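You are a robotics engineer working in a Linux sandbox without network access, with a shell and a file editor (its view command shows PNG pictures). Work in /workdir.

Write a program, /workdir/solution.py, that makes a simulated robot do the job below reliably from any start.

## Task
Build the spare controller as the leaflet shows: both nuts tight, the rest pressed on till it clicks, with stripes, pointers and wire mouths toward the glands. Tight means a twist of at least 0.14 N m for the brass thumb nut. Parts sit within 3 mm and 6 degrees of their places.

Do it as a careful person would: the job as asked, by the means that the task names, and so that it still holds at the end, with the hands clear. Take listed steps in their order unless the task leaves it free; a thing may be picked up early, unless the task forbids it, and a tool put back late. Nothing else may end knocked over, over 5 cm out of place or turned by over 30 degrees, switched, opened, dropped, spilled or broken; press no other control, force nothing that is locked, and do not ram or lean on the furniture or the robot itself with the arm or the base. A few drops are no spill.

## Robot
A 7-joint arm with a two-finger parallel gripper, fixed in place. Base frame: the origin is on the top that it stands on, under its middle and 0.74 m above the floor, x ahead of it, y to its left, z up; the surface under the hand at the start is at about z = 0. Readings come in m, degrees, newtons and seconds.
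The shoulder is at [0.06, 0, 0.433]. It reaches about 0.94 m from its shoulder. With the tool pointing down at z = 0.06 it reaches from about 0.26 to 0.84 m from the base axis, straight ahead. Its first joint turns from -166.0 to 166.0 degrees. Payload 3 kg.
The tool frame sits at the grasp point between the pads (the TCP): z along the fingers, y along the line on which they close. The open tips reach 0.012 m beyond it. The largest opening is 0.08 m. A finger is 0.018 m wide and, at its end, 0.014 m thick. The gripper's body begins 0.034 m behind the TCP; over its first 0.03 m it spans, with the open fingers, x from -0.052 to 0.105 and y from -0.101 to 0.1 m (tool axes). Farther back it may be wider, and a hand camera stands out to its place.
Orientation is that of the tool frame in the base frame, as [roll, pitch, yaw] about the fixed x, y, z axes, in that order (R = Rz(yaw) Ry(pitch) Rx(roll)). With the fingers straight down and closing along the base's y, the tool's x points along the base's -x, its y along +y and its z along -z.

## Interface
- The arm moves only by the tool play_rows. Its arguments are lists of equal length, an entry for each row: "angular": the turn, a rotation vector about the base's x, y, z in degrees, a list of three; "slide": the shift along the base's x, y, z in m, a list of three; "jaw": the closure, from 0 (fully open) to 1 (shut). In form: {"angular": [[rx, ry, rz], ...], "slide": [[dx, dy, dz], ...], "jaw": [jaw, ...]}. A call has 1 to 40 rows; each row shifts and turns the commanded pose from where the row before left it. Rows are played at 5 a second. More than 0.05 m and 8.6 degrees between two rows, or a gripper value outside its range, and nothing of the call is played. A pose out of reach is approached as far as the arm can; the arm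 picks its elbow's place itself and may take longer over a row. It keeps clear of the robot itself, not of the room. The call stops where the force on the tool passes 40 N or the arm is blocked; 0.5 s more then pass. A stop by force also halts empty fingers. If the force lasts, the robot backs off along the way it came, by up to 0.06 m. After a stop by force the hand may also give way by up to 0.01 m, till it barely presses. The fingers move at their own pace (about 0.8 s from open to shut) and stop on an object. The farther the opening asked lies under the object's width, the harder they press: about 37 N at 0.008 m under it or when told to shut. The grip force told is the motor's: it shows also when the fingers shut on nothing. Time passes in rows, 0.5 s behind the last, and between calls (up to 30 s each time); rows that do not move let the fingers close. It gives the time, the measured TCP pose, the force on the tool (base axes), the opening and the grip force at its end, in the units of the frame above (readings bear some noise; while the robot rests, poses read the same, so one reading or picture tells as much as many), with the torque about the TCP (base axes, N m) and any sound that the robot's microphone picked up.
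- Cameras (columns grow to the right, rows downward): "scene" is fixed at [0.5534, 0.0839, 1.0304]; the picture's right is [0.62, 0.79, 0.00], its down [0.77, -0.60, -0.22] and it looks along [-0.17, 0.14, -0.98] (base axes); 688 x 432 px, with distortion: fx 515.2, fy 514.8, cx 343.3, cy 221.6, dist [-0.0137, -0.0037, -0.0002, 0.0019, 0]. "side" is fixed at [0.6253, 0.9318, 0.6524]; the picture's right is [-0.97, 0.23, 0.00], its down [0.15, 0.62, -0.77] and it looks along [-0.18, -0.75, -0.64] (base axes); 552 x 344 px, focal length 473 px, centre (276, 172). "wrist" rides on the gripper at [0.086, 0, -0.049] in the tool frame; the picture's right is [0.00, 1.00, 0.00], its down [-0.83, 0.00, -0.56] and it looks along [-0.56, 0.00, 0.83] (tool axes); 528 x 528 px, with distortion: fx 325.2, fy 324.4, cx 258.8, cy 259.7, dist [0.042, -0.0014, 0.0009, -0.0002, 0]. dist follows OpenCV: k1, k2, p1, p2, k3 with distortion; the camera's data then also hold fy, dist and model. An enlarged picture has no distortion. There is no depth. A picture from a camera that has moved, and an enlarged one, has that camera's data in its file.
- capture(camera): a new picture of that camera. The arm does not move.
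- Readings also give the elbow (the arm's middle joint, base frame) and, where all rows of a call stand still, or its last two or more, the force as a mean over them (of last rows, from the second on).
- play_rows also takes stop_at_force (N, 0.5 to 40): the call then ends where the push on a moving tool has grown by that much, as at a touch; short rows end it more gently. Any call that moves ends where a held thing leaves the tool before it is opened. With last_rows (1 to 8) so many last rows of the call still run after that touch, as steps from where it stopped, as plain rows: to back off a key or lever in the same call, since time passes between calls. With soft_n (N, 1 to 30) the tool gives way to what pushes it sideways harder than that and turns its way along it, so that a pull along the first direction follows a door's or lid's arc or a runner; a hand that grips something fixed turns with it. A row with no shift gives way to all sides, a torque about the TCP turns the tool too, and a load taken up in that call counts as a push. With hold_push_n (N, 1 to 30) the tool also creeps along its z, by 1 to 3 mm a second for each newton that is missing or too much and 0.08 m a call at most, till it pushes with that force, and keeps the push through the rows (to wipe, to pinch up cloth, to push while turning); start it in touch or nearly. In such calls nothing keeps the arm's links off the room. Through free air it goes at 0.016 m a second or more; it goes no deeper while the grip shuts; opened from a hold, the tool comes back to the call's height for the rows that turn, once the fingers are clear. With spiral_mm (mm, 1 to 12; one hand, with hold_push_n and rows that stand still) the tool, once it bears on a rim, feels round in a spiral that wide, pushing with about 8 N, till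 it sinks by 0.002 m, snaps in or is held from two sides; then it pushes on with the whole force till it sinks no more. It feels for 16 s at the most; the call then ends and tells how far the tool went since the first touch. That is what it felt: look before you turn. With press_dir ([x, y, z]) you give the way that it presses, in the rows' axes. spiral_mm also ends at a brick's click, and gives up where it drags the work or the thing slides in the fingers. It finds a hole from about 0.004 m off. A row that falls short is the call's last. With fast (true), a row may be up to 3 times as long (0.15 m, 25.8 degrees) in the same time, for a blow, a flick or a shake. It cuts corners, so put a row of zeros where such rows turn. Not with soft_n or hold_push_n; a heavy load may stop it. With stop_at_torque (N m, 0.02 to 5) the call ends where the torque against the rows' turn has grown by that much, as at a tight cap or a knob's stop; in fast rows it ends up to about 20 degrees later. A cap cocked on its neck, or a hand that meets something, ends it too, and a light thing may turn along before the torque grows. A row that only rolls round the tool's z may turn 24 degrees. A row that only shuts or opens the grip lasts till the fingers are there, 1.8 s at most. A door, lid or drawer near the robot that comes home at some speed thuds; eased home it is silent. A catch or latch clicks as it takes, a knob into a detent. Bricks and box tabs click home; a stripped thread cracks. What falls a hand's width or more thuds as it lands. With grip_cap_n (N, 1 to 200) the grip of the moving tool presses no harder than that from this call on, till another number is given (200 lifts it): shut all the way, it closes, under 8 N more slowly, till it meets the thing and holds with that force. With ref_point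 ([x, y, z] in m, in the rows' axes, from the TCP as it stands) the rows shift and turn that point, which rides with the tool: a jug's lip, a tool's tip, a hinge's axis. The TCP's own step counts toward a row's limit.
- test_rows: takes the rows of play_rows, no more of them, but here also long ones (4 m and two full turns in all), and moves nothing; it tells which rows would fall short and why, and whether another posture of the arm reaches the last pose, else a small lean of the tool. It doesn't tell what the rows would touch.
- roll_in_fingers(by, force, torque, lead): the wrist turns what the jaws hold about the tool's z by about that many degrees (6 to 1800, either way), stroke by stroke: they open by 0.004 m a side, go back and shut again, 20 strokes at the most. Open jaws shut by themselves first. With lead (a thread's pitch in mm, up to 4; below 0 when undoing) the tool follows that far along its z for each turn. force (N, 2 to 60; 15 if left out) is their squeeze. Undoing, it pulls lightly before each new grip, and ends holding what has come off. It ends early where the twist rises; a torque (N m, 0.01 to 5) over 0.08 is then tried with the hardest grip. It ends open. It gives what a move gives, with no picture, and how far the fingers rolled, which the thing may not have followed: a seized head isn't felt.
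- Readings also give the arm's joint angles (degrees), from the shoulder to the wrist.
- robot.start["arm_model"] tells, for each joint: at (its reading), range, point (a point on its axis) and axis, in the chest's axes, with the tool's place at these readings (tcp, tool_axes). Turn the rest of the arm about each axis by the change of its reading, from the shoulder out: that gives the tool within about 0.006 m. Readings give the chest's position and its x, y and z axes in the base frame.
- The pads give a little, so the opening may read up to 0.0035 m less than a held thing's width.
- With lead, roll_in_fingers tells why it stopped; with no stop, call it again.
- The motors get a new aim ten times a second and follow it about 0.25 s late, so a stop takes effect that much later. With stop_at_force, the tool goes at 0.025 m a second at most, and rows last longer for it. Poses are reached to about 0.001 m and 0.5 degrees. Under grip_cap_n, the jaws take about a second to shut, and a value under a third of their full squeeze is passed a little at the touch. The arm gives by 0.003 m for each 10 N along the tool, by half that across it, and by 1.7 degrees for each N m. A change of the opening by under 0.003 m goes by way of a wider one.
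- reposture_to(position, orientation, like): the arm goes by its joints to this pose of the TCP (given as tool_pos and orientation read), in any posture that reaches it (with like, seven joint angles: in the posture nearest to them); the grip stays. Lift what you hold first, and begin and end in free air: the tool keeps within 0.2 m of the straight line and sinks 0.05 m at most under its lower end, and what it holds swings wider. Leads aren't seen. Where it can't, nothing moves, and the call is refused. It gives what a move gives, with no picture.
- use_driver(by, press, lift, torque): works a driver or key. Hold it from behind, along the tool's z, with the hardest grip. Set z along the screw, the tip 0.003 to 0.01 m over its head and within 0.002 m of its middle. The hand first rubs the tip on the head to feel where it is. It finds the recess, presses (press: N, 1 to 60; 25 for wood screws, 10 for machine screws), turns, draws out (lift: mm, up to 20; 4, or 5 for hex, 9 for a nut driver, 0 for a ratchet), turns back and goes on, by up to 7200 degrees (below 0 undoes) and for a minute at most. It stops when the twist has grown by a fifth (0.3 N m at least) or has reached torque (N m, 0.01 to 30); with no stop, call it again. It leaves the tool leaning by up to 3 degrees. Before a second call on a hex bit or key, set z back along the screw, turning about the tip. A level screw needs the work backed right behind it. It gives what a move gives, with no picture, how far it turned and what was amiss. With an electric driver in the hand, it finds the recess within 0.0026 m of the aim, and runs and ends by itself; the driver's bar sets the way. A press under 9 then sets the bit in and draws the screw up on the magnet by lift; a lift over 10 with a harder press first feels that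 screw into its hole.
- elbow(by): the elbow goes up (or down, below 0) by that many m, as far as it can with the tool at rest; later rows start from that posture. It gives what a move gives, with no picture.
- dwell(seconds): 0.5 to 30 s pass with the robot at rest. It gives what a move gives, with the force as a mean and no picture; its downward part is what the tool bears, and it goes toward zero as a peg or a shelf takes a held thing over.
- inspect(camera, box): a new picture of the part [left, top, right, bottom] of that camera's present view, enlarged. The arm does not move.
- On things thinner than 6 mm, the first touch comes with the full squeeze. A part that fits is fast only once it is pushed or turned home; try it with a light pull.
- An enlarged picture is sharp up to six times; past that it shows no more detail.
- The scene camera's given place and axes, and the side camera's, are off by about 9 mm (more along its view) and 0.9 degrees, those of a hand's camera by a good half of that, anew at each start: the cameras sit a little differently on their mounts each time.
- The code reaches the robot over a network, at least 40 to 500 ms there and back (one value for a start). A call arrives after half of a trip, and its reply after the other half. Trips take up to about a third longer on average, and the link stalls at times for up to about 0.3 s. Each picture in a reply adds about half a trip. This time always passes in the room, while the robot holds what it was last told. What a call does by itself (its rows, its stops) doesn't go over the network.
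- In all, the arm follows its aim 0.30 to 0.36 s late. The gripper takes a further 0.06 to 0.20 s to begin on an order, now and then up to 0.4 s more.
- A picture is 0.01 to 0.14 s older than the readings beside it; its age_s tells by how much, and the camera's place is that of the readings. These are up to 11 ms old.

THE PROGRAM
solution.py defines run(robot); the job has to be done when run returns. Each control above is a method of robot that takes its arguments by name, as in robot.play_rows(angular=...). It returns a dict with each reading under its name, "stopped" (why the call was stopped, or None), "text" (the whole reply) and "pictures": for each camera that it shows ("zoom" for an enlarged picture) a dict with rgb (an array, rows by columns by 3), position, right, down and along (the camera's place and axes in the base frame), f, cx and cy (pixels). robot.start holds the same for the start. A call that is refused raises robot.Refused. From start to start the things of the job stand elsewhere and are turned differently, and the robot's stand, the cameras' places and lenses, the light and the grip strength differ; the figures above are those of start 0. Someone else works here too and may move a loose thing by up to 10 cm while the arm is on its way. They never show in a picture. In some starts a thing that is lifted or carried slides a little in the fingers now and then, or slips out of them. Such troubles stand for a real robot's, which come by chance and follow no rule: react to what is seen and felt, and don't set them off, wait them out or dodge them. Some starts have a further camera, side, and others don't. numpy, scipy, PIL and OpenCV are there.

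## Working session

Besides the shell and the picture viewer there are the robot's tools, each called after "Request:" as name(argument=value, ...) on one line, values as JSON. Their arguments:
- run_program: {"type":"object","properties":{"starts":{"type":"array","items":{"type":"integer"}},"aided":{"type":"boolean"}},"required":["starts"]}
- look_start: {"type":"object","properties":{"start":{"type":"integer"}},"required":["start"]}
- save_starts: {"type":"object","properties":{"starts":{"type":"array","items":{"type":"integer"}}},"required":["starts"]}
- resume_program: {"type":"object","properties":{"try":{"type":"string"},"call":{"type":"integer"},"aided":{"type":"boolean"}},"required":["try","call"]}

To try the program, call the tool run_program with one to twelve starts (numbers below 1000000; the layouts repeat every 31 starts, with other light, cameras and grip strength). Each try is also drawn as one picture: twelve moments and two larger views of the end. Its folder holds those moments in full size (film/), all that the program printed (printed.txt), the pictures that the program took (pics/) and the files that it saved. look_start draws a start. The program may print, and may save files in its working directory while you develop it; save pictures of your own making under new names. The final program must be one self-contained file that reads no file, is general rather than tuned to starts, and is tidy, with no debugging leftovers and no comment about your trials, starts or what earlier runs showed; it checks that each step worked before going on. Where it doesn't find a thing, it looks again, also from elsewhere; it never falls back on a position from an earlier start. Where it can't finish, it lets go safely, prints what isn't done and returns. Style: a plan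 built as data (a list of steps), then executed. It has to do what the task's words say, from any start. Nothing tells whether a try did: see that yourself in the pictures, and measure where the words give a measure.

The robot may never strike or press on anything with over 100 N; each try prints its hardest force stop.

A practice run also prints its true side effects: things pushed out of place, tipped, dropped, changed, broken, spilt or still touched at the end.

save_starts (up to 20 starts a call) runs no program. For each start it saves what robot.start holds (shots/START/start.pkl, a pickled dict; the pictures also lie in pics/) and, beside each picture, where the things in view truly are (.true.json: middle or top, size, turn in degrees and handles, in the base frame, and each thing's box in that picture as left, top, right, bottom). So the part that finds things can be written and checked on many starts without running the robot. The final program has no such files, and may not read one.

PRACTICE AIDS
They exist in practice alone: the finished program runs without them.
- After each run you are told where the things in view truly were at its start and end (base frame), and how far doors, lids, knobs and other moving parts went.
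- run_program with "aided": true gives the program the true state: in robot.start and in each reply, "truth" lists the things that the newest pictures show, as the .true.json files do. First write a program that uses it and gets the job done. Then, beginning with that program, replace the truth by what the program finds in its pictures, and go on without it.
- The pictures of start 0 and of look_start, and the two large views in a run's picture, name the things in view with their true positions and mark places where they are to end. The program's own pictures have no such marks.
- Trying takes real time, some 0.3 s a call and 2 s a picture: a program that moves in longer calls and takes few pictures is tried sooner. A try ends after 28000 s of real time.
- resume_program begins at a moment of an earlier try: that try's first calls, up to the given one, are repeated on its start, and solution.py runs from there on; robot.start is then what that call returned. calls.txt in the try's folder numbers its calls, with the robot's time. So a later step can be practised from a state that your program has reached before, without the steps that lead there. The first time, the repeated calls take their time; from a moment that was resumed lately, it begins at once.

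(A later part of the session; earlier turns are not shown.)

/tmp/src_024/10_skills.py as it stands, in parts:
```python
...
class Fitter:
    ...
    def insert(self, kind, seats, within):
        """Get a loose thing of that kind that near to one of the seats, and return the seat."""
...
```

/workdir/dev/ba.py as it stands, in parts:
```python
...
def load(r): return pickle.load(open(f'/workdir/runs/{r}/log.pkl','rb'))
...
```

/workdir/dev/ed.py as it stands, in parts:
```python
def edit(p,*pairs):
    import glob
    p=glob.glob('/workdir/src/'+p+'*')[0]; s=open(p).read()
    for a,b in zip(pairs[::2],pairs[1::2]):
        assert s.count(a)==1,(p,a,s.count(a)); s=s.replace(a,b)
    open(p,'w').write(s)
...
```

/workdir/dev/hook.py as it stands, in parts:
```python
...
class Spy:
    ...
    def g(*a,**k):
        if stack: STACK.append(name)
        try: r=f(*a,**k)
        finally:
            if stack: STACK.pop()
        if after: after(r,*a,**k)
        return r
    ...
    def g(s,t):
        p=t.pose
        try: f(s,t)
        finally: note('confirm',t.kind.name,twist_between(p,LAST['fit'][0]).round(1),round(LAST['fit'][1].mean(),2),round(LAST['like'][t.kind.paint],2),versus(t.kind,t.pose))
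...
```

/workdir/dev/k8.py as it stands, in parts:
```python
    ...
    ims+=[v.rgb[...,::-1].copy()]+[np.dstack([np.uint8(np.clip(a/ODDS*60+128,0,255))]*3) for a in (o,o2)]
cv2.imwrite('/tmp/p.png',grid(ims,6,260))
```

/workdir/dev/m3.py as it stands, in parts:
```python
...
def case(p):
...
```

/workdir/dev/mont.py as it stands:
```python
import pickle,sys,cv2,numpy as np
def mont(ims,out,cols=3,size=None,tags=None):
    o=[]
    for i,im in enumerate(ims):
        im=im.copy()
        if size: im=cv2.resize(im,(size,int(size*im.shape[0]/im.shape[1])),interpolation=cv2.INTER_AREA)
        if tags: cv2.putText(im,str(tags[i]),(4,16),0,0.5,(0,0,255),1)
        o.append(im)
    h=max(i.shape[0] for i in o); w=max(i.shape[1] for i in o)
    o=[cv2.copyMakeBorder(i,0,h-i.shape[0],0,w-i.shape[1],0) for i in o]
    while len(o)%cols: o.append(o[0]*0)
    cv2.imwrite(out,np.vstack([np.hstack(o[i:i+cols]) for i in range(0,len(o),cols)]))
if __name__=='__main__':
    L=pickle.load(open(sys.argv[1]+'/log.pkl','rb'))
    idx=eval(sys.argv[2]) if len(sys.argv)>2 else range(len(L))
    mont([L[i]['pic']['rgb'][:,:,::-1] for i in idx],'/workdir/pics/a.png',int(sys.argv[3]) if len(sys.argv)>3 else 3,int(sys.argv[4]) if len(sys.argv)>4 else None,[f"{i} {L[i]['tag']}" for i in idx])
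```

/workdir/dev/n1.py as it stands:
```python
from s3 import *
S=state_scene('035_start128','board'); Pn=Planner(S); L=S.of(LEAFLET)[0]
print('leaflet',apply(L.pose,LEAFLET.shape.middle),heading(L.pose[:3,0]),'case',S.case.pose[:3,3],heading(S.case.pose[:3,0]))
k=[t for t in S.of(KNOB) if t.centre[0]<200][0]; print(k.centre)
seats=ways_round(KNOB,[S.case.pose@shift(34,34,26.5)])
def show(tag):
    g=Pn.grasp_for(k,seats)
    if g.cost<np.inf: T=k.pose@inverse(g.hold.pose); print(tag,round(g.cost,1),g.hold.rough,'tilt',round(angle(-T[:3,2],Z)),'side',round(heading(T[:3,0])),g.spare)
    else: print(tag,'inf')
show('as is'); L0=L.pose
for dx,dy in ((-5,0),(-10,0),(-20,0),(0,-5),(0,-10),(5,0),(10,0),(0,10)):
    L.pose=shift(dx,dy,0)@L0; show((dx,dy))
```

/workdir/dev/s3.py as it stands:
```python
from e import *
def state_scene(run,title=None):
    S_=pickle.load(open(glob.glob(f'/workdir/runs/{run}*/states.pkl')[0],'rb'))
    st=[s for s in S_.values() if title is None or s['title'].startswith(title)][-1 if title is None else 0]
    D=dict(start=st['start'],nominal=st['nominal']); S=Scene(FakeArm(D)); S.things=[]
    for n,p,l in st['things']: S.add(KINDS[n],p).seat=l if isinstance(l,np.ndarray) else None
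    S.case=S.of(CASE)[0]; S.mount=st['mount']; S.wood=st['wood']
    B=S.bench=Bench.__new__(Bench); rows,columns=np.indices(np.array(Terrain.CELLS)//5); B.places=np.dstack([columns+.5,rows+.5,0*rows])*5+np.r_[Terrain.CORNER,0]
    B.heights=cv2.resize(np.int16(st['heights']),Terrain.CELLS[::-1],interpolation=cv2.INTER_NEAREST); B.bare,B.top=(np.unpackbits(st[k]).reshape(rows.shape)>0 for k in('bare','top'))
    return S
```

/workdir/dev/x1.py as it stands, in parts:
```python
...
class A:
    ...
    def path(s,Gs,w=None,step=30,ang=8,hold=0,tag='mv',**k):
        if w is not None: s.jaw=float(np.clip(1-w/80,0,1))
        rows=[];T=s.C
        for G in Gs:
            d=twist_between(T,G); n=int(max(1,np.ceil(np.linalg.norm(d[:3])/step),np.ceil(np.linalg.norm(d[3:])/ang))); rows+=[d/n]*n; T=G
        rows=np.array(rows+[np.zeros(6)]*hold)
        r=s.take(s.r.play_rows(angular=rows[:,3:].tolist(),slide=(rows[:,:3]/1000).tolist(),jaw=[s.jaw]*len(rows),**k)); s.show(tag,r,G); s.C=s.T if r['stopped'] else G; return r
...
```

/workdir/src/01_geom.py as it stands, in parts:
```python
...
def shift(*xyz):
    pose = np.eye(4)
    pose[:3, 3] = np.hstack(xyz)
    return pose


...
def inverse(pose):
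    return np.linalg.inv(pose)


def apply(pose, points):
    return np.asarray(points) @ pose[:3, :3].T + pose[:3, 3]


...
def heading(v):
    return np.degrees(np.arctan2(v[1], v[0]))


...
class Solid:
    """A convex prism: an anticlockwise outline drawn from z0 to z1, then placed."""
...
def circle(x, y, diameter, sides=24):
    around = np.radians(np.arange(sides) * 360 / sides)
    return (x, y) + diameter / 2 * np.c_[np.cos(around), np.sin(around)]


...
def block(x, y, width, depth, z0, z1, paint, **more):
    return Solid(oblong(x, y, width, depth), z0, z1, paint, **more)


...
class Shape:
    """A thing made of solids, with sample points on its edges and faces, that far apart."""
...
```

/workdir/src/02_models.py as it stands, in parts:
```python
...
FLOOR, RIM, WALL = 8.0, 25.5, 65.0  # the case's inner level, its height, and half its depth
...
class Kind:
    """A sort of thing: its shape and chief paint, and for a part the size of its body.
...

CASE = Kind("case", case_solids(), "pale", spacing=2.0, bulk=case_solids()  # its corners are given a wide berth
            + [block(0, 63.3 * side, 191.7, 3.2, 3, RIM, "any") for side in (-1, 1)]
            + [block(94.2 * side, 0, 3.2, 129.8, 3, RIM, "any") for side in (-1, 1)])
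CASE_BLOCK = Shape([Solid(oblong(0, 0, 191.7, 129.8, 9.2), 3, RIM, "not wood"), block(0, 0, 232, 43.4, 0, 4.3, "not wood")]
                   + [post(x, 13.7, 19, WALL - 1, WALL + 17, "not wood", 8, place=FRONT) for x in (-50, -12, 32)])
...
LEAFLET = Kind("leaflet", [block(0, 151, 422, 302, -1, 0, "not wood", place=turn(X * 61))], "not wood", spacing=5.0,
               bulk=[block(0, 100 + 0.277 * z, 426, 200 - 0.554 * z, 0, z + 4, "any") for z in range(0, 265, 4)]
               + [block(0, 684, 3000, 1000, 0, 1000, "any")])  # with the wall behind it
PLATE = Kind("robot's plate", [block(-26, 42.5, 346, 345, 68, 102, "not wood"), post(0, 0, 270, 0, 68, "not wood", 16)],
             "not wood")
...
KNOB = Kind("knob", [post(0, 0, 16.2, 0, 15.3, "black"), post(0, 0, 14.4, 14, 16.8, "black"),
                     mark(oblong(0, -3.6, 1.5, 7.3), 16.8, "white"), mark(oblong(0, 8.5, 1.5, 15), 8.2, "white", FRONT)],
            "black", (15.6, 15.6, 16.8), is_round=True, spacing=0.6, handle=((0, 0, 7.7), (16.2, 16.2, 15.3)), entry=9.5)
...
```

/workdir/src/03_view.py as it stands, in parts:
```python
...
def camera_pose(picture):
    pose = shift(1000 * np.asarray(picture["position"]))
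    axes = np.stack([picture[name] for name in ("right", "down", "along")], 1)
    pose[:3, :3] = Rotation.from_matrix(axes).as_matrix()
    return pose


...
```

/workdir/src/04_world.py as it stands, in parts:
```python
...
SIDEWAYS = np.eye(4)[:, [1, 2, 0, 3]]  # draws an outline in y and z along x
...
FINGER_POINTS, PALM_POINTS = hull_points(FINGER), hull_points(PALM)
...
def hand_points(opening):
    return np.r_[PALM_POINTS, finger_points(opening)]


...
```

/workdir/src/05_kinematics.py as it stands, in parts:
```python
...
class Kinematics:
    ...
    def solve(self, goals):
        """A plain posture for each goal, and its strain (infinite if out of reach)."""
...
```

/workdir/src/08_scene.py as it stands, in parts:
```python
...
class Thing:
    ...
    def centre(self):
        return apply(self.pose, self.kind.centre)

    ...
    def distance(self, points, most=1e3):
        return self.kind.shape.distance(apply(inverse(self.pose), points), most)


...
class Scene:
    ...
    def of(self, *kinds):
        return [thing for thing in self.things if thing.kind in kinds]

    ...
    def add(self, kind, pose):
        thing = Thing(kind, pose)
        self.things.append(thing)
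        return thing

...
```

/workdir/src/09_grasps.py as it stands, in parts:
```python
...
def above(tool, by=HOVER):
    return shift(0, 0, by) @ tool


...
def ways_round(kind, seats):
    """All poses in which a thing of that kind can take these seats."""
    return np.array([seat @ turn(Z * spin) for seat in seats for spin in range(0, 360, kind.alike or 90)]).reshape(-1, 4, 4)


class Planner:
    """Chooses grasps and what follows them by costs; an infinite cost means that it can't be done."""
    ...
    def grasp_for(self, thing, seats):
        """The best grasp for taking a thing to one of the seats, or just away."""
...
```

```bash
cd /workdir && ls runs/050_start159/pics/*.png | tail -30 | xargs -n1 basename | tr '\n' ' '; python3 - <<'E'
import cv2,glob,numpy as np,json
fs=sorted(glob.glob('runs/050_start159/pics/*_wrist.png'))
ims=[]
for f in fs:
    j=json.load(open(f[:-3]+'json'))
    if not ims: print(j)
    P=np.array(j['position']); R=np.array([j['right'],j['down'],j['along']])
    def pr(p):
        q=R@(np.array(p)/1000-P); return (int(j['cx']+j['f']*q[0]/q[2]),int(j['cy']+j['f']*q[1]/q[2])),q[2]
    (u,v),z=pr((136,600,0))
    im=cv2.imread(f)
    if z>0 and 40<u<490 and 40<v<400:
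        for y in (600,620,640,660):
            for x in range(-100,200,20):
                cv2.circle(im,pr((x,y,0))[0],1,(0,0,255) if y!=640 else (255,0,0),-1)
        cv2.putText(im,f[-13:],(3,14),0,.5,(0,255,255),1); ims.append(im)
    elif not ims: ims.append(cv2.resize(cv2.imread('runs/050_start159/pics/000_side.png'),im.shape[1::-1]))
print(len(ims)); ims=ims[:3]+ims[-3:]
cv2.imwrite('/tmp/p.png',np.vstack([np.hstack(ims[:3]),np.hstack(ims[3:6])]))
E
```

```text
659_zoom.png 662_zoom.png 664_zoom.png 667_zoom.png 669_zoom.png 672_zoom.png 674_zoom.png 677_zoom.png 679_zoom.png 681_zoom.png 683_zoom.png 686_zoom.png 688_zoom.png 691_zoom.png 693_zoom.png 696_zoom.png 698_zoom.png 701_zoom.png 703_zoom.png 706_zoom.png 708_zoom.png 710_zoom.png 713_zoom.png 715_zoom.png 717_zoom.png 719_zoom.png 722_zoom.png 724_zoom.png 728_zoom.png 730_zoom.png {'position': [0.399, -0.0268, 0.3664], 'right': [0.0006, 1.0, 0.0006], 'down': [0.8264, -0.0009, 0.563], 'along': [0.563, 0.0001, -0.8264], 'f': 325.2, 'cx': 258.8, 'cy': 259.7, 'fy': 324.4, 'dist': [0.042, -0.0014, 0.0009, -0.0002, 0], 'model': 'radial', 'age_s': 0.03}
6
```

View /tmp/p.png

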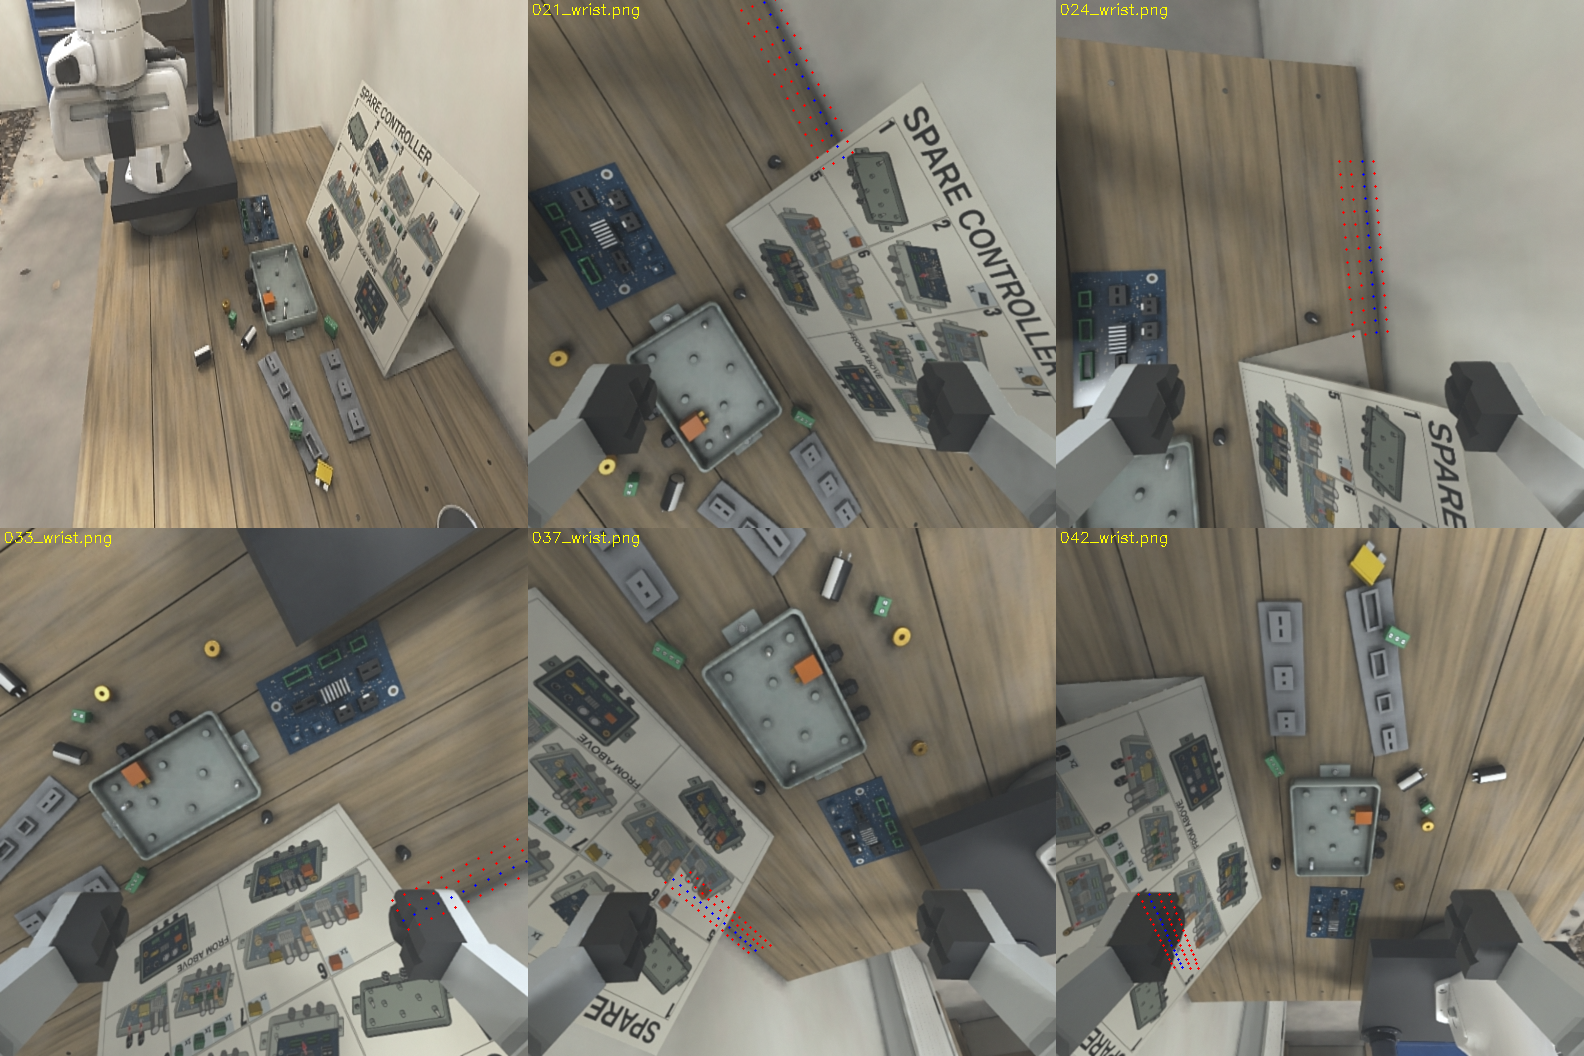

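```bash
cd /workdir/dev && export OMP_NUM_THREADS=1 && cat > n2.py <<'E'
from s3 import *
seen=set()
for f in sorted(glob.glob('/workdir/runs/*/states.pkl'))[::-1]:
    r=f.split('/')[-2]; n=int(r.split('start')[1])%31
    if n in seen: continue
    try: S=state_scene(r)
    except Exception as e: continue
    seen.add(n)
    C=inverse(S.case.pose); L=C@S.of(LEAFLET)[0].pose
    P=apply(C,S.bench.places[S.bench.bare]); 
    ys=[np.percentile(P[(P[:,0]>x)&(P[:,0]<x+60)&(P[:,1]<480),1],99.5).round() if ((P[:,0]>x)&(P[:,0]<x+60)).sum()>20 else 0 for x in L[0,3]+np.array([-420,-360,-300,240,300,360])]
    print(n,r,'case yaw',round(heading(S.case.pose[:3,0]),1),'leaflet',L[:2,3].round(),round(heading(L[:3,0]),1),'edge-front',(np.array(ys)-L[1,3]).round())
E
python3 n2.py; sed -n 1,30p ../runs/048_start155/calls.txt; cat ../src/06_arm.py
```

```text
22 049_start177 case yaw 0.1 leaflet [-48. 156.] 2.7 edge-front [142. 102. 103. 201. 196. 200.]
0 049_start155 case yaw -135.1 leaflet [ 25. 163.] 0.6 edge-front [ 36.  61.  43. 190. 194. 194.]
28 049_start152 case yaw 0.0 leaflet [ 57. 149.] 1.8 edge-front [204. 206. 209. 205. 193. 203.]
25 049_start149 case yaw -135.0 leaflet [ -8. 164.] -2.2 edge-front [ 96. 118. 111. 192. 192. 195.]
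13 046_start168 case yaw -135.1 leaflet [ -2. 160.] 0.0 edge-front [177. 145. 131. 196. 200. 200.]
4 036_start128 case yaw 0.1 leaflet [ 31. 149.] 4.0 edge-front [205. 210. 210. 144. 204. 204.]
29 035_start153 case yaw -135.1 leaflet [107. 119.] 2.7 edge-front [232. 236. 215. 233. 234. 237.]
8 035_start132 case yaw -44.9 leaflet [  9. 168.] -0.1 edge-front [191. 190. 190. 161. 183. 186.]
7 035_start131 case yaw 0.0 leaflet [  1. 160.] 0.0 edge-front [199. 199. 199.  83. 143. 193.]
6 035_start130 case yaw -90.0 leaflet [ -1. 160.] -0.1 edge-front [199. 191. 144. 199. 199. 199.]
5 035_start129 case yaw -0.0 leaflet [ 54. 167.] 0.7 edge-front [190. 190. 190. 185. 180. 160.]
3 035_start127 case yaw 0.0 leaflet [ 76. 161.] -1.8 edge-front [198. 197. 198. 187. 155. 187.]
21 034_start145 case yaw -135.0 leaflet [  4. 146.] -5.1 edge-front [128. 145.  82. 209. 209. 212.]
2 034_start126 case yaw 0.0 leaflet [ 18. 147.] -2.2 edge-front [211. 211. 211.  96. 156. 206.]
1 034_start125 case yaw -135.0 leaflet [-80. 148.] 4.2 edge-front [127. 113. 102. 204. 207. 209.]
30 034_start123 case yaw -0.0 leaflet [ 19. 168.] 0.4 edge-front [189. 189. 189. 144. 189. 189.]
27 033_start120 case yaw -45.0 leaflet [-51. 158.] -1.1 edge-front [201. 201. 201. 197. 200. 200.]
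26 033_start119 case yaw 0.1 leaflet [ 55. 153.] 0.3 edge-front [206. 206. 205. 199. 199. 199.]
24 033_start117 case yaw -135.0 leaflet [ 10. 162.] -2.0 edge-front [193. 179. 170. 193. 197. 197.]
23 033_start116 case yaw -0.0 leaflet [ 25. 120.] -2.2 edge-front [237. 237. 234. 223. 190. 183.]
16 032_start109 case yaw -89.9 leaflet [ 72. 140.] 0.2 edge-front [218. 218. 218. 212. 172. 212.]
20 031_start113 case yaw -45.0 leaflet [  4. 164.] 0.5 edge-front [191. 195. 195.  99. 102. 187.]
19 031_start112 case yaw -89.9 leaflet [ 52. 165.] -0.7 edge-front [193. 193. 193. 192. 167. 182.]
18 031_start111 case yaw -0.0 leaflet [  1. 160.] 0.0 edge-front [198. 198. 198.  98. 141. 178.]
17 031_start110 case yaw -0.1 leaflet [ 22. 160.] -0.2 edge-front [196. 196. 192. 188. 173. 168.]
15 031_start108 case yaw -135.0 leaflet [ 10. 168.] -1.2 edge-front [186. 169. 187. 191. 191. 191.]
14 031_start107 case yaw -45.0 leaflet [  1. 160.] -0.0 edge-front [199. 199. 199. 164. 195. 195.]
12 030_start105 case yaw 0.1 leaflet [-132.  159.] -3.1 edge-front [200. 170. 190. 194. 199. 199.]
11 030_start104 case yaw 0.1 leaflet [  2. 156.] -2.0 edge-front [201. 201. 201.  90.  99. 175.]
10 030_start103 case yaw -135.0 leaflet [ 21. 161.] -1.8 edge-front [178. 164.  90. 193. 196. 195.]
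9 030_start102 case yaw 0.2 leaflet [ 28. 161.] -1.5 edge-front [198. 198. 198. 186. 166. 181.]
1 4.3 s play_rows
2 6.1 s reposture_to
3 6.4 s capture
4 8.9 s play_rows
5 9.1 s capture
6 11.7 s play_rows
7 11.9 s capture
8 14.6 s play_rows
9 16.5 s reposture_to
10 16.7 s capture
11 22.9 s play_rows
12 23.1 s capture
13 25.7 s play_rows
14 25.9 s capture
15 28.4 s play_rows
16 28.6 s capture
17 31.2 s play_rows
18 33.1 s reposture_to
19 33.3 s capture
20 38.4 s play_rows
21 38.7 s capture
22 41.1 s play_rows
23 43.1 s reposture_to
24 43.3 s capture
25 46.5 s play_rows
26 46.8 s capture
27 50.1 s play_rows
28 50.3 s capture
29 53.1 s play_rows
30 53.4 s capture


# ---------------------------------------------------------------- moving

class Trouble(Exception):
    """Something went otherwise than planned; place is where to look for the thing concerned."""

    def __init__(self, what, place=None):
        super().__init__(what)
        self.place = place


class Unreachable(Trouble):
    """The hand can't be brought to a pose."""


class Arm:
    """The robot's controls, in mm and poses. Its load is the Hold on what it carries, if anything."""

    TUCKED = np.array([0, -17, 0, 152, 0, 45, 0])  # a posture high over the middle of the table
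    TUCKS = np.array([0, 1, 1, 1, 1, 1, 0])
    STILL = np.zeros((1, 6))

    def __init__(self, robot):
        self.robot, self.kinematics, self.load, self.clicked = robot, Kinematics(robot.start), None, False
        self.aim, self.jaw, self.lens = pose_of(robot.start), 0.0, robot.start["pictures"]["wrist"]
        self.note(robot.start)
        self.mount = inverse(self.pose) @ camera_pose(self.lens)

    def note(self, reply):
        """Take in a reply's readings; tell why the call was stopped, if it was."""
        self.pose, self.joints = pose_of(reply), np.asarray(reply["joint angles"], float)
        self.opening, self.force = 1000 * reply["gripper_width"], np.asarray(reply["contact_force"], float)
        self.torque = np.asarray(reply["ft_torque"], float)
        self.stopped = reply["stopped"] or ("out of reach" if "out of reach" in reply["text"] else "")
        for sound in re.findall("snap|click|pop", " ".join(re.findall("heard.*", reply["text"]))):
            self.clicked = sound != "pop"
        if self.stopped or np.greater(gap(self.aim, self.pose), (6, 3)).any() and np.linalg.norm(self.force) < 6:
            self.aim = self.pose
        if self.load and self.opening < 3:
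            kind, self.load = self.load.kind, None
            raise Trouble(f"the {kind.name} has slipped out of the fingers")
        return self.stopped

    def play(self, twists, **options):
        """Play rows; tell whether they ran to their end."""
        twists = np.asarray(twists, float)
        for rows in np.array_split(twists, np.ceil(len(twists) / 40)):
            self.aim = functools.reduce(nudged, rows, self.aim)
            if self.note(self.robot.play_rows(angular=rows[:, 3:].tolist(), slide=(rows[:, :3] / 1000).tolist(),
                                              jaw=[self.jaw] * len(rows), **options)):
                return False
        return True

    def glide(self, *goals, step=47.0, bend=8.3, rest=0, **options):
        """Move straight through the goals, by that many mm and degrees a row at most, then rest some rows."""
        twists = []
        for start, goal in zip((self.aim, *goals), goals):
            distance, turned = gap(start, goal)
            count = int(np.ceil(max(distance / step, turned / bend, 1)))
            twists += [twist_between(start, goal) / count] * count
        return self.play(np.r_[twists, self.STILL.repeat(rest, 0)], **options)

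    def rise(self, by, **options):
        return self.glide(shift(0, 0, by) @ self.aim, **options)

    def roll(self, by, opening, force=200, **options):
        """Set the fingers, then turn the hand quickly about the vertical; tell whether it got all the way."""
        self.jaw, count = 1 - opening / 80, int(abs(by) / 24.5) + 1
        return self.play(np.r_[self.STILL, [np.r_[0, 0, 0, Z * by / count]] * count], fast=True, grip_cap_n=force, **options)

    def settle(self, goal):
        """Make up for what the hand falls beside a goal nearby; later moves keep that allowance."""
        for _ in range(2):
            error = twist_between(self.pose, goal)
            if np.linalg.norm(error[:2]) < 0.8 and abs(error[2]) < 1.5 and np.linalg.norm(error[3:]) < 0.7:
                break
            if not self.glide(nudged(self.aim, 0.6 * error), step=10, bend=3, rest=1):
                raise Trouble("the hand can't get to its place")
        self.aim = nudged(self.pose, twist_between(self.pose, goal) * min(1, 1.5 / (gap(self.pose, goal)[0] + 1e-6)))

    def feel(self, goal, force, step):
        """Move to a goal or until something is touched; tell how far above the goal the hand ends."""
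        self.glide(goal, step=step, bend=2, rest=1, stop_at_force=force)
        return self.pose[2, 3] - goal[2, 3]

    def relax(self):
        """Take the pressure off what the hand bears on."""
        for _ in range(3):
            if np.linalg.norm(self.force) > 3:
                self.glide(shift(self.force / 3.2) @ self.aim, step=3, rest=2)

    def grip(self, opening, force=200):
        self.jaw = float(np.clip(1 - opening / 80, 0, 1))
        self.play(self.STILL, grip_cap_n=force)

    def points(self):
        """Points all over the hand and its load."""
        load = [apply(self.load.pose, self.load.kind.shape.edges.points[::6])] if self.load else []
        return np.concatenate([hand_points(self.opening), *load])

    def in_view(self):
        """The fingers and the load, placed in the tool's frame."""
        fingers = [(FINGER, turn(Z * side) @ shift(0, self.opening / 2, 0)) for side in (0, 180)]
        return fingers + ([(self.load.kind.shape, self.load.pose)] if self.load else [])

    def plain_posture(self):
        """The plain posture for the hand's present pose, or the present one if there is none like it."""
        (joints,), (strain,) = self.kinematics.solve([self.pose])
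        return joints if strain < np.inf and abs(joints[6] - self.joints[6]) < 150 else self.joints

    @staticmethod
    def between(corners, step):
        """The postures after the first along a path through these, less than that many degrees apart."""
        legs = zip(corners, corners[1:])
        return np.concatenate([np.linspace(a, b, 2 + int(np.abs(b - a).max() / step))[1:] for a, b in legs])

    def sweep(self, corners):
        """The tool's poses, about a row apart, along a path through these postures."""
        poses = self.kinematics.forward(np.r_[[corners[0]], self.between(corners, 0.7)])[0]
        turns = Rotation.from_matrix(poses[1:, :3, :3] @ poses[:-1, :3, :3].transpose(0, 2, 1)).magnitude()
        rows = np.maximum(np.linalg.norm(np.diff(poses[:, :3, 3], axis=0), axis=1) / 36, np.degrees(turns) / 6.8)
        return poses[np.r_[False, np.diff(np.floor(np.r_[0, np.cumsum(rows)])) > 0]]

    def route(self, goal, terrain):
        """The clearest way to a goal, from the direct one to those with the hand lifted or the arm tucked up at the ends."""
        ends, points, routes = (self.plain_posture(), self.kinematics.solve([goal])[0][0]), self.points(), []
        lifted = self.kinematics.follow(shift(0, 0, 130) @ [self.pose, goal], ends)[0]
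        detours = [[(share, end + share * self.TUCKS * (self.TUCKED - end)) for share in (0, 0.08, 0.2, 0.45, 0.7, 1)]
                   + [(0.5, high)] for end, high in zip(ends, lifted)]
        for (cost, first), (more, last) in sorted(itertools.product(*detours), key=lambda pair: pair[0][0] + pair[1][0]):
            poses = np.r_[[self.pose], self.sweep([ends[0], first, last, ends[1]]), [goal]]
            depths = terrain.sunk(poses, points, 10)
            routes.append((depths[1:].sum() + cost + more, poses[1:], depths))
            if not depths[1:].any():
                break
        _, poses, depths = min(routes, key=lambda route: route[0])
        if depths.max() > max(depths[0], depths[-1]) + 40:
            raise Unreachable("the hand has no clear way")
        return poses

    def reposture(self, pose, joints):
        """Go by the joints to a pose, in that posture, if the robot finds a way."""
        angles = Rotation.from_matrix(pose[:3, :3]).as_euler("xyz", degrees=True)
        with contextlib.suppress(self.robot.Refused):
            reply = self.robot.reposture_to(position=(pose[:3, 3] / 1000).tolist(), orientation=angles.tolist(),
                                            like=joints.tolist())
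            self.aim = pose
            self.note(reply)

    def has_room(self, terrain, *corners):
        """Whether the hand comes hardly nearer to anything on a path from here through these postures."""
        depths = terrain.sunk(np.r_[[self.pose], self.sweep([self.joints, *corners])], self.points(), 10)
        return depths.max() < depths[0] + 8

    def straighten(self, terrain):
        """Go back to the plain posture where the arm has drifted from it and the hand has room to sway."""
        joints = self.plain_posture()
        if (np.abs(joints - self.joints).max() > 25 or self.stopped) and self.has_room(terrain, joints):
            self.reposture(self.aim, joints)

    def unwind(self, terrain):
        """Get out of a wrung posture in short stages: the arm is lifted and tucked up, then the wrist is set right."""
        for lift in (12, 0):
            lifted = self.joints - (0, lift, 0, 0, 0, 0, 0)
            corners = [lifted] + [np.r_[lifted[0], self.TUCKED[1:last], lifted[last:]] for last in (4, 6)]
            if self.has_room(terrain, *corners):
                stages = self.between([self.joints, *corners], 40)
                for pose, joints in zip(self.kinematics.forward(stages)[0], stages):
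                    self.reposture(pose, joints)
                return

    def travel(self, goal, terrain, slack):
        """Go through free air to a goal, or to within that many mm of it."""
        for _ in range(3):
            self.glide(*self.route(goal, terrain), rest=2)
            if "force" in self.stopped:
                raise Trouble("the hand met something on its way")
            self.straighten(terrain)
            if np.less(gap(self.pose, goal), (slack, slack / 2)).all():
                return
            if np.abs(self.joints - self.kinematics.solve([goal])[0][0])[[2, 4]].max() > 50:
                self.unwind(terrain)
        raise Unreachable("the arm can't get there")
```

```bash
cd /workdir && python3 - <<'E'
import sys; sys.path.insert(0,'/workdir/dev'); from ed import *
edit('02','''            + [block(94.2 * side, 0, 3.2, 129.8, 3, RIM, "any") for side in (-1, 1)])
''','''            + [block(94.2 * side, 0, 3.2, 129.8, 3, RIM, "any") for side in (-1, 1)] + [ROOM_WALL])
''','''for z in range(0, 265, 4)]
               + [block(0, 684, 3000, 1000, 0, 1000, "any")])  # with the wall behind it
''','''for z in range(0, 265, 4)])
''','''CASE = Kind("case",''','''ROOM_WALL = block(0, 848, 3000, 1000, 0, 1000, "any")  # behind the case, which is screwed to the table
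CASE = Kind("case",''')
E
cat mk; cat dev/tools.py | head -40; cat dev/mc.py; grep -n "bulk" src/*
```

```text
#!/bin/sh
cat src/*.py "$@" > solution.py
import sys,glob,pickle,os
sys.path.insert(0,'/workdir/dev')
from mont import mont
def use(g,*pats):
    for f in sorted(glob.glob('/workdir/src/*.py')):
        if not pats or os.path.basename(f)[:2] in pats: exec(compile(open(f).read(),f,'exec'),g)
use(globals(),'01','02','03')
np.set_printoptions(precision=2,suppress=True,linewidth=200)
def load(r):
    f=sorted(glob.glob(f'/workdir/runs/{r}/log.pkl')+glob.glob(f'/workdir/runs/{r}*/log.pkl'),key=len)[0]; D=pickle.load(open(f,'rb'))
    if D['log'] and 'rgb' not in D['log'][0]['pic']:
        P=sorted((p for p in glob.glob(os.path.dirname(f)+'/pics/*.png') if not os.path.basename(p).startswith('000_')),key=lambda p:int(os.path.basename(p).split('_')[0]))
        for l,p in zip(D['log'],P[-len(D['log']):]): l['file']=p
    return D
def pic_of(l):
    p=dict(l['pic']); p['rgb']=cv2.imdecode(p['rgb'],1) if 'rgb' in p else cv2.imread(l['file'])[:,:,::-1].copy(); return p
def draw(view,items,zoom=1,crop=None):
    im=cv2.resize(view.rgb[:,:,::-1],None,fx=zoom,fy=zoom,interpolation=cv2.INTER_CUBIC).copy()
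    for shape,pose in items:
        p,s,a,_=shape.edges_seen(apply(inverse(pose),view.eye))
        for u in (view.project(apply(pose,p))+.5)*zoom-.5:
            if abs(u).max()<5000: cv2.circle(im,tuple(int(round(x*8)) for x in u),4,(255,0,255),-1,cv2.LINE_AA,3)
    if crop:
        shape,pose=items[0]; c=(view.project(apply(pose,shape.middle))*zoom).astype(int); r=int(shape.radius*crop*view.scale(pose[:3,3])*zoom)
        im=cv2.getRectSubPix(im,(2*r,2*r),(float(c[0]),float(c[1])))
    return im
def measure(make,par,free,groups,reaches=(3,2,1.5,1,.7,.5),spacing=1.0,mount=None):
    """groups: list of [pose, views, spread]; fits the named dims"""
    par=dict(par); free=list(free); p0=np.array([par[k] for k in free],float); n=len(free); guess=[g[0] for g in groups]
    for reach in reaches:
        sh=Shape(make(par),spacing); D=[]; E0=ENDS(sh.solids); P=sh.edges.points; dv=E0[:,1]-E0[:,0]
        t=np.clip(np.einsum('nej,ej->ne',P[:,None]-E0[:,0],dv)/(dv**2).sum(1),0,1); eo=np.linalg.norm(E0[:,0]+t[...,None]*dv-P[:,None],axis=2).argmin(1); pw=t[np.arange(len(P)),eo]
        for k in free:
            d=(ENDS(make({**par,k:par[k]+.01}))-E0)[eo]/.01
            D.append(d[:,0]+(d[:,1]-d[:,0])*pw[:,None])
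        D=np.array(D).reshape(n,-1,3); S=[[EdgeSearch(v,sh,g[0],reach) for v in g[1]] for g in groups]; dp=np.zeros(n); cur=np.array([par[k] for k in free],float)
        from scipy.spatial import cKDTree
        tree=cKDTree(P)
        for ss in S:
            for s in ss: s.seen=tree.query(s.points)[1] if len(s.points) else np.zeros(0,int)
from s3 import *
import collections,resource
S=state_scene('047','board'); S.things=[t for t in S.things if t.kind not in PARTS]; Pn=Planner(S); rng=np.random.default_rng(int(sys.argv[1])); C=collections.Counter(); T=S.terrain(); t0=time.time()
while time.time()-t0<240:
    kind=list(PARTS)[rng.integers(len(PARTS))]; inside=rng.random()<.6
    xy=rng.uniform(-1,1,2)*((90,60) if inside else (140,110)); g=FLOOR if inside else 0
    R=turn(X*90*rng.choice([-1,1])) if len(kind.pins) else np.eye(4)
    p=S.case.pose@flat(*xy,rng.uniform(0,360))@R@shift(-kind.centre); p[2,3]+=g-apply(p,kind.shape.corners)[:,2].min()
    if T.under(apply(p,kind.shape.skin(2.5).points),1).max()>g+1.5: continue
    t=S.add(kind,p); gr=Pn.grasp_for(t,ways_round(kind,()))
    r='none' if gr.cost==np.inf else 'rough' if gr.hold.rough else 'square'
    if r=='none':
        path=Pn.drag_path(t)
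        if path:
            t.pose=shift(path[1][:3,3]-path[0][:3,3])@p; free=T.under(apply(t.pose,kind.shape.skin(2.5).points),0).max()<g+1.5
            r='drag '+('free' if free else 'blocked')
        print(kind.name,xy.round(),r,flush=True)
    C[inside,r]+=1; S.things.remove(t)
print(C,resource.getrusage(0).ru_maxrss//1000)
src/02_models.py:86:    alike is the least turn about z after which it looks the same, bulk what the hand keeps clear of,
src/02_models.py:89:    def __init__(self, name, solids, paint, size=None, alike=360, is_round=False, spacing=0.8, bulk=None,
src/02_models.py:92:        self.shape, self.bulk, self.entry = Shape(solids, spacing), bulk or solids, entry
src/02_models.py:99:CASE = Kind("case", case_solids(), "pale", spacing=2.0, bulk=case_solids()  # its corners are given a wide berth
src/02_models.py:108:               bulk=[block(0, 100 + 0.277 * z, 426, 200 - 0.554 * z, 0, z + 4, "any") for z in range(0, 265, 4)])
src/08_scene.py:119:        return Terrain([(thing.kind.bulk, shift(0, 0, -brush * (thing.kind is LEAFLET)) @ thing.pose)
src/09_grasps.py:299:        free = sunk(Terrain([(thing.kind.bulk, thing.pose)]), above(tools, 2.5), 0, 1) < 0.5
src/10_skills.py:85:        plate, outward = Terrain([(PLATE.bulk, np.eye(4))]), unit(thing.centre * (1, 1, 0))
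```

```bash
cd /workdir && cmp solution.py keep/solution_048.py && echo same; diff -r src keep/src_048; cd dev; export OMP_NUM_THREADS=1; timeout 400 python3 n1.py
```

```text
same
diff -r src/02_models.py keep/src_048/02_models.py
98d97
< ROOM_WALL = block(0, 848, 3000, 1000, 0, 1000, "any")  # behind the case, which is screwed to the table
101c100
<             + [block(94.2 * side, 0, 3.2, 129.8, 3, RIM, "any") for side in (-1, 1)] + [ROOM_WALL])
---
>             + [block(94.2 * side, 0, 3.2, 129.8, 3, RIM, "any") for side in (-1, 1)])
108c107,108
<                bulk=[block(0, 100 + 0.277 * z, 426, 200 - 0.554 * z, 0, z + 4, "any") for z in range(0, 265, 4)])
---
>                bulk=[block(0, 100 + 0.277 * z, 426, 200 - 0.554 * z, 0, z + 4, "any") for z in range(0, 265, 4)]
>                + [block(0, 684, 3000, 1000, 0, 1000, "any")])  # with the wall behind it
leaflet [385.5  506.43 131.82] 4.094458115263758 case [359.95 283.78   0.  ] 0.054913276843594455
[136.29 527.29   9.13]
as is 21.6 False tilt 30 side -163 6.0
(-5, 0) 21.6 False tilt 30 side -163 6.0
(-10, 0) 21.6 False tilt 30 side -163 6.0
(-20, 0) inf
(0, -5) 21.6 False tilt 30 side -163 6.0
(0, -10) 21.6 False tilt 30 side -163 6.0
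(5, 0) 20.1 False tilt 30 side -153 6.0
(10, 0) 18.7 False tilt 30 side -153 6.0
(0, 10) 14.9 False tilt 30 side -163 6.0
```

```bash
cd /workdir/dev && export OMP_NUM_THREADS=1 && cat > n3.py <<'E'
from s3 import *
S=state_scene('035_start128','board'); Pn=Planner(S); L=S.of(LEAFLET)[0]
k=[t for t in S.of(KNOB) if t.centre[0]<200][0]; print(k.pose.round(2))
seats=ways_round(KNOB,[S.case.pose@shift(34,34,26.5)])
stand=Shape([Solid([(-1,0),(192,0),(146,265)],-211,211,'any',SIDEWAYS)])
k0=k.pose
for d in ((0,0),(3,0),(-3,0),(0,4),(0,-4),(3,4)):
    k.pose=shift(*d,0)@k0
    t0=time.time(); g=Pn.grasp_for(k,seats)
    if g.cost==np.inf: print(d,'inf'); continue
    T=k.pose@inverse(g.hold.pose); out=[]
    for up in (0,30,60):
        P=apply(above(T,up),hand_points(g.hold.width+2*g.spare))
        out.append((stand.distance(apply(inverse(L.pose),P),100).min().round(1),P[:,1].max().round(),np.sort(apply(above(T,up),PALM_POINTS)[:,2])[0].round(1)))
    print(d,round(g.cost,1),g.hold.rough,'lean',round(float(g.hold.lean)),'bite',round(float(g.hold.bite),1),[tuple(map(float,o)) for o in out],S.arm.kinematics.solve([T])[0].round(),round(time.time()-t0,1))
E
timeout 500 python3 n3.py; cat hook.py | head -70; grep -h -i "40 N\|passed 40\|FORCE" ../runs/0{3,4}*/full.txt | cut -c1-220 | grep -v "grown\|touch" | head -20
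```

```text
[[ -0.74  -0.68  -0.   136.29]
 [  0.68  -0.74   0.   527.29]
 [ -0.     0.     1.     0.73]
 [  0.     0.     0.     1.  ]]
(0, 0) 21.6 False lean -30 bite 3.0 [(19.7, 623.0, 7.7), (21.0, 623.0, 37.7), (21.0, 623.0, 67.7)] [[130.  61. -35. 125.   7.   1.  86.]] 0.4
(3, 0) 21.6 False lean -30 bite 3.0 [(16.7, 623.0, 7.7), (18.0, 623.0, 37.7), (18.0, 623.0, 67.7)] [[130.  61. -35. 125.   8.   1.  85.]] 0.4
(-3, 0) 21.0 False lean -30 bite 2.9 [(9.4, 615.0, 7.7), (14.4, 615.0, 37.7), (19.5, 615.0, 67.7)] [[130.  62. -31. 125.  31.  -6.  56.]] 0.4
(0, 4) 33.8 False lean -30 bite 3.0 [(10.7, 623.0, 7.7), (14.8, 623.0, 37.7), (19.0, 623.0, 67.7)] [[130.  62. -33. 125.  22.  -3.  68.]] 4.8
(0, -4) 10.0 False lean -30 bite 8.8 [(12.5, 622.0, 9.2), (12.5, 622.0, 39.2), (12.5, 622.0, 69.2)] [[130.  61. -35. 125.  10.   0.  83.]] 0.2
(3, 4) 33.8 False lean -30 bite 3.0 [(9.1, 623.0, 7.7), (13.3, 623.0, 37.7), (16.5, 623.0, 67.7)] [[130.  62. -33. 125.  22.  -3.  68.]] 5.0


# ======== development only
import pickle,time,os,traceback,resource
np.set_printoptions(precision=2,suppress=True,linewidth=200)
LOG=[]; TAPE=[]; TRUTH={}; STATES={}; FULL=[]; RESUME=None; ONLY=None; LIMIT=3000; SAVED={}
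NAMES={'capacitor':'capac','relay':'relay','fuse':'blade fuse','2-way plug':'two-way','3-way plug':'three-way','4-way plug':'four-way','knob':'control knob','thumb nut':'thumb nut','circuit board':'circuit b','short holder':'short parts','long holder':'long parts'}
KINDS={k.name:k for k in (CASE,BOARD,SHORT_HOLDER,LONG_HOLDER,LEAFLET,PLATE,*PARTS)}
BORING=('t','tool_pos','orientation','contact_force','ft_torque','gripper_width','grasp_force','joint angles','elbow','chest position','chest axes','stops so far',"joints allow a turn about the tool's z of",'mean force')
class Enough(Exception): pass
class Spy:
    def __init__(s,r): s.r=r; s.start=r.start; s.Refused=r.Refused; s.n=0; s.truth=[]; s.t=0; s.tag=''; s.t0=r.start.get('t',0)
    def __getattr__(s,name):
        f=getattr(s.r,name)
        def call(**k):
            if s.t-s.t0>LIMIT: raise Enough()
            s.n+=1
            try: r=f(**k)
            except s.Refused as e: say('REFUSED',name,str(e)[:150]); raise
            s.t=r.get('t',s.t); TAPE.append(pickle.dumps((name,{**r,'truth':None,'pictures':{a:{**b,'rgb':None} for a,b in r.get('pictures',{}).items()}})))
            if name in('capture','inspect'):
                s.truth=r.get('truth') or []
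                for t in s.truth:
                    if 'centre' in t: TRUTH[t['name'],tuple(np.round(t['centre'],2))]=t
                p=dict(list(r['pictures'].values())[0]); del p['rgb']; L=JOB.arm.load
                LOG.append(pickle.dumps(dict(n=s.n,pic=p,tool=pose_of(r) if 'tool_pos' in r else None,truth=s.truth,w=r.get('gripper_width'),load=L and (L.kind.name,L.pose),tag='/'.join(STACK),things=[(t.kind.name,t.pose) for t in JOB.scene.things])))
            else:
                o={a:b for a,b in k.items() if a not in('slide','angular','jaw','position','orientation','like')}; P=pose_of(r)
                FULL.append(f"{s.n} {s.t:.0f} {'/'.join(STACK[-2:])} {name if name!='play_rows' else len(k['jaw'])} {o or ''} {np.round(P[:3,3],1)} t{angle(-P[:3,2],Z):.0f} F{r['contact_force']} w{r['gripper_width']*1000:.1f} "+' | '.join(l for l in r['text'].split('\n') if l.split(':')[0] not in BORING)+f" ## J{np.round(r['joint angles']).astype(int).tolist()} T{r.get('ft_torque')} g{r.get('grasp_force')}")
            return r
        return call
def say(*a): _print(f'[{SPY.n} {SPY.t:.0f}]',*a,flush=True); FULL.append('>> '+' '.join(map(str,a)))
def note(*a): FULL.append('>> '+' '.join(map(str,a)))
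_print=print; print=say
def versus(kind,pose):
    T=[t for t in SPY.truth if NAMES.get(kind.name,'??') in t['name'] and 'centre' in t]
    if not T or pose is None: return ''
    c=apply(pose,kind.shape.middle); t=min(T,key=lambda t:np.linalg.norm(np.array(t['centre'])*1000-c))
    dy=(heading(pose[:3,0])-t['yaw']+180)%360-180; dy=0 if not kind.alike else (dy+90)%180-90 if kind.alike==180 else dy
    return f"err {(c-np.array(t['centre'])*1000).round(1)} yaw {dy:.0f} tilt {angle(pose[:3,2],Z):.0f}/{t['tilt']}"
STACK=[]
def wrap(owner,name,after=None,stack=False):
    f=owner[name] if isinstance(owner,dict) else getattr(owner,name)
    def g(*a,**k):
        if stack: STACK.append(name)
        try: r=f(*a,**k)
        finally:
            if stack: STACK.pop()
        if after: after(r,*a,**k)
        return r
    if isinstance(owner,dict): owner[name]=g
    else: setattr(owner,name,g)
def dump():
    scene=JOB.scene
    pickle.dump(dict(log=[pickle.loads(l) for l in LOG],truth=list(TRUTH.values()),nominal=scene.arm.mount,mount=scene.mount,wood=scene.wood,things=STATES[min(STATES)]['things'] if STATES else [(t.kind.name,t.pose,t.seat) for t in scene.things],start={k:v for k,v in SPY.start.items() if k!='pictures'},last=state('end')),open('log.pkl','wb'))
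    pickle.dump(TAPE,open('tape.pkl','wb')); pickle.dump(STATES,open('states.pkl','wb')); open('full.txt','w').write('\n'.join(FULL)+'\n')
def state(title):
    S=JOB.scene; B=S.bench
    if B: return dict(title=title,things=[(t.kind.name,t.pose,t.seat) for t in S.things],mount=S.mount,nominal=JOB.arm.mount,wood=S.wood,heights=B.heights[::5,::5].copy(),bare=np.packbits(B.bare),top=np.packbits(B.top),aim=JOB.arm.aim,jaw=JOB.arm.jaw,start=START)
def restore(st):
    S=JOB.scene; S.things=[]
    for n,p,l in st['things']: S.add(KINDS[n],p).seat=l if isinstance(l,np.ndarray) else None
    S.case=S.of(CASE)[0]; S.mount=st['mount']; JOB.arm.mount=st['nominal']; S.wood=st['wood']; JOB.arm.jaw=st['jaw']
    B=S.bench=Bench.__new__(Bench); rows,columns=np.indices(np.array(Terrain.CELLS)//5); B.places=np.dstack([columns+.5,rows+.5,0*rows])*5+np.r_[Terrain.CORNER,0]
    B.heights=cv2.resize(np.int16(st['heights']),Terrain.CELLS[::-1],interpolation=cv2.INTER_NEAREST); B.bare,B.top=(np.unpackbits(st[k]).reshape(rows.shape)>0 for k in('bare','top'))
for n in 'drag come_down pick examine swivel let_go set_down enter press_in press_with_tips sits screw recover withdraw'.split(): wrap(Job,n,stack=True)
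for n in 'go study restudy confirm survey survey_site'.split(): wrap(Scene,n,stack=True)
wrap(Arm,'relax',stack=True)
wrap(Arm,'settle',lambda r,s,g,**k: note('settled',twist_between(g,s.pose).round(2)),True)
wrap(globals(),'calibrate',lambda r,p,v,n: note('calibrate',round(r[2],3),twist_between(n,r[1]).round(1),round(heading(r[0][:3,0]),1)))
123 356 pick/come_down 9 {'stop_at_force': 5} [376.2 268.   70.2] t0 F[0.9, 0.4, -0.5] w40.8  ## J[40, 32, 0, 147, -2, 1, -118] T[0.03, 0.03, -0.02] g0.1
124 360 pick 17 {'stop_at_force': 4} [375.4 268.   39.7] t0 F[-0.2, 0.2, -0.1] w40.8  ## J[40, 38, 0, 145, -2, -2, -118] T[0.0, 0.02, -0.02] g0.1
138 396 enter/come_down 14 {'stop_at_force': 5} [641.7 218.5  48. ] t5 F[0.1, 0.7, 0.1] w28.1  ## J[16, 52, 5, 102, -17, 29, -56] T[0.02, 0.0, 0.02] g38.8
139 400 enter 13 {'stop_at_force': 4} [641.7 219.5  37.8] t5 F[-0.2, -0.2, 2.8] w28.1  ## J[16, 53, 5, 102, -17, 28, -56] T[0.01, -0.05, 0.01] g39.0
154 436 pick/come_down 9 {'stop_at_force': 5} [464.  197.3  70.3] t0 F[0.0, -0.8, 1.3] w35.7  ## J[26, 33, 0, 141, 2, 5, -146] T[0.0, 0.01, 0.0] g0.0
155 440 pick 16 {'stop_at_force': 4} [464.7 196.9  40.8] t0 F[-0.3, 0.5, 0.1] w35.7  ## J[26, 39, 0, 139, 2, 2, -146] T[0.02, -0.04, -0.02] g0.0
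161 459 set_down 14 {'stop_at_force': 4} [483.8 -32.7  28.5] t36 F[0.2, -1.0, 0.1] w23.1  ## J[-3, 46, 0, 117, -2, 52, -2] T[0.01, 0.01, 0.02] g38.8
162 462 set_down 15 {'stop_at_force': 2.5} [483.7 -32.6  21.3] t36 F[1.0, -0.3, 0.5] w23.1 stopped in row 10: the force on the tool changed by as much as was asked; the commanded pose now lies on the row's line, as far a
194 541 pick/come_down 9 {'stop_at_force': 5} [126.7 349.4  60. ] t0 F[-0.4, -0.7, 0.4] w44.1  ## J[80, 32, -5, 155, -24, -7, 34] T[-0.03, 0.02, -0.04] g0.1
195 545 pick 16 {'stop_at_force': 4} [127.2 349.1  30.1] t0 F[0.3, 0.0, -1.0] w44.1  ## J[81, 39, -7, 152, -22, -11, 34] T[0.0, -0.01, -0.01] g0.1
202 562 enter/come_down 12 {'stop_at_force': 5} [460.1 234.7  62.8] t0 F[0.7, 0.5, -1.3] w31.3  ## J[29, 36, 1, 138, -3, 7, -58] T[-0.02, -0.04, 0.04] g38.5
204 568 enter 20 {'stop_at_force': 4} [459.6 235.7  46.5] t0 F[0.1, 0.4, -0.4] w31.3 stopped in row 20: the force on the tool changed by as much as was asked; the commanded pose now lies on the row's line, as far along a
218 608 pick/come_down 9 {'stop_at_force': 5} [587.5 134.2  53.6] t0 F[0.1, -0.2, 0.5] w30.6  ## J[15, 43, 0, 122, 1, 16, -11] T[-0.02, 0.03, 0.0] g0.1
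219 612 pick 16 {'stop_at_force': 4} [587.6 134.1  23.9] t0 F[-0.3, -0.2, -0.6] w30.6  ## J[15, 47, 0, 119, 1, 13, -11] T[-0.02, -0.01, -0.02] g0.0
225 624 enter/come_down 13 {'stop_at_force': 5} [527.9 219.2  56.9] t1 F[-0.5, -0.6, 0.1] w17.6  ## J[28, 40, -2, 128, 6, 11, 11] T[-0.01, -0.02, -0.02] g38.7
226 627 enter 18 {'stop_at_force': 4} [527.7 219.9  46.7] t1 F[0.3, 0.2, -0.3] w17.6 stopped in row 11: the force on the tool changed by as much as was asked; the commanded pose now lies on the row's line, as far along a
233 648 screw/come_down 16 {'stop_at_force': 5} [531.3 220.   41.5] t0 F[-0.3, 0.3, -0.7] w29.7  ## J[22, 43, 2, 126, -5, 11, -175] T[-0.04, -0.04, 0.0] g0.1
263 750 pick/come_down 9 {'stop_at_force': 5} [289.8  93.6  53.3] t15 F[-0.1, 0.0, -0.2] w30.8  ## J[20, 29, 2, 164, 4, 2, 0] T[-0.01, 0.0, 0.01] g0.0
264 754 pick 17 {'stop_at_force': 4} [289.6  93.5  23.3] t15 F[-0.2, 0.5, 1.2] w30.8  ## J[20, 37, 2, 161, 4, -3, 0] T[0.0, 0.02, -0.02] g0.1
270 768 enter/come_down 13 {'stop_at_force': 5} [387.7 271.4  55.8] t15 F[-0.5, 0.5, -0.1] w17.8  ## J[38, 35, 1, 136, -15, 24, -6] T[-0.02, 0.02, 0.0] g39.1
```

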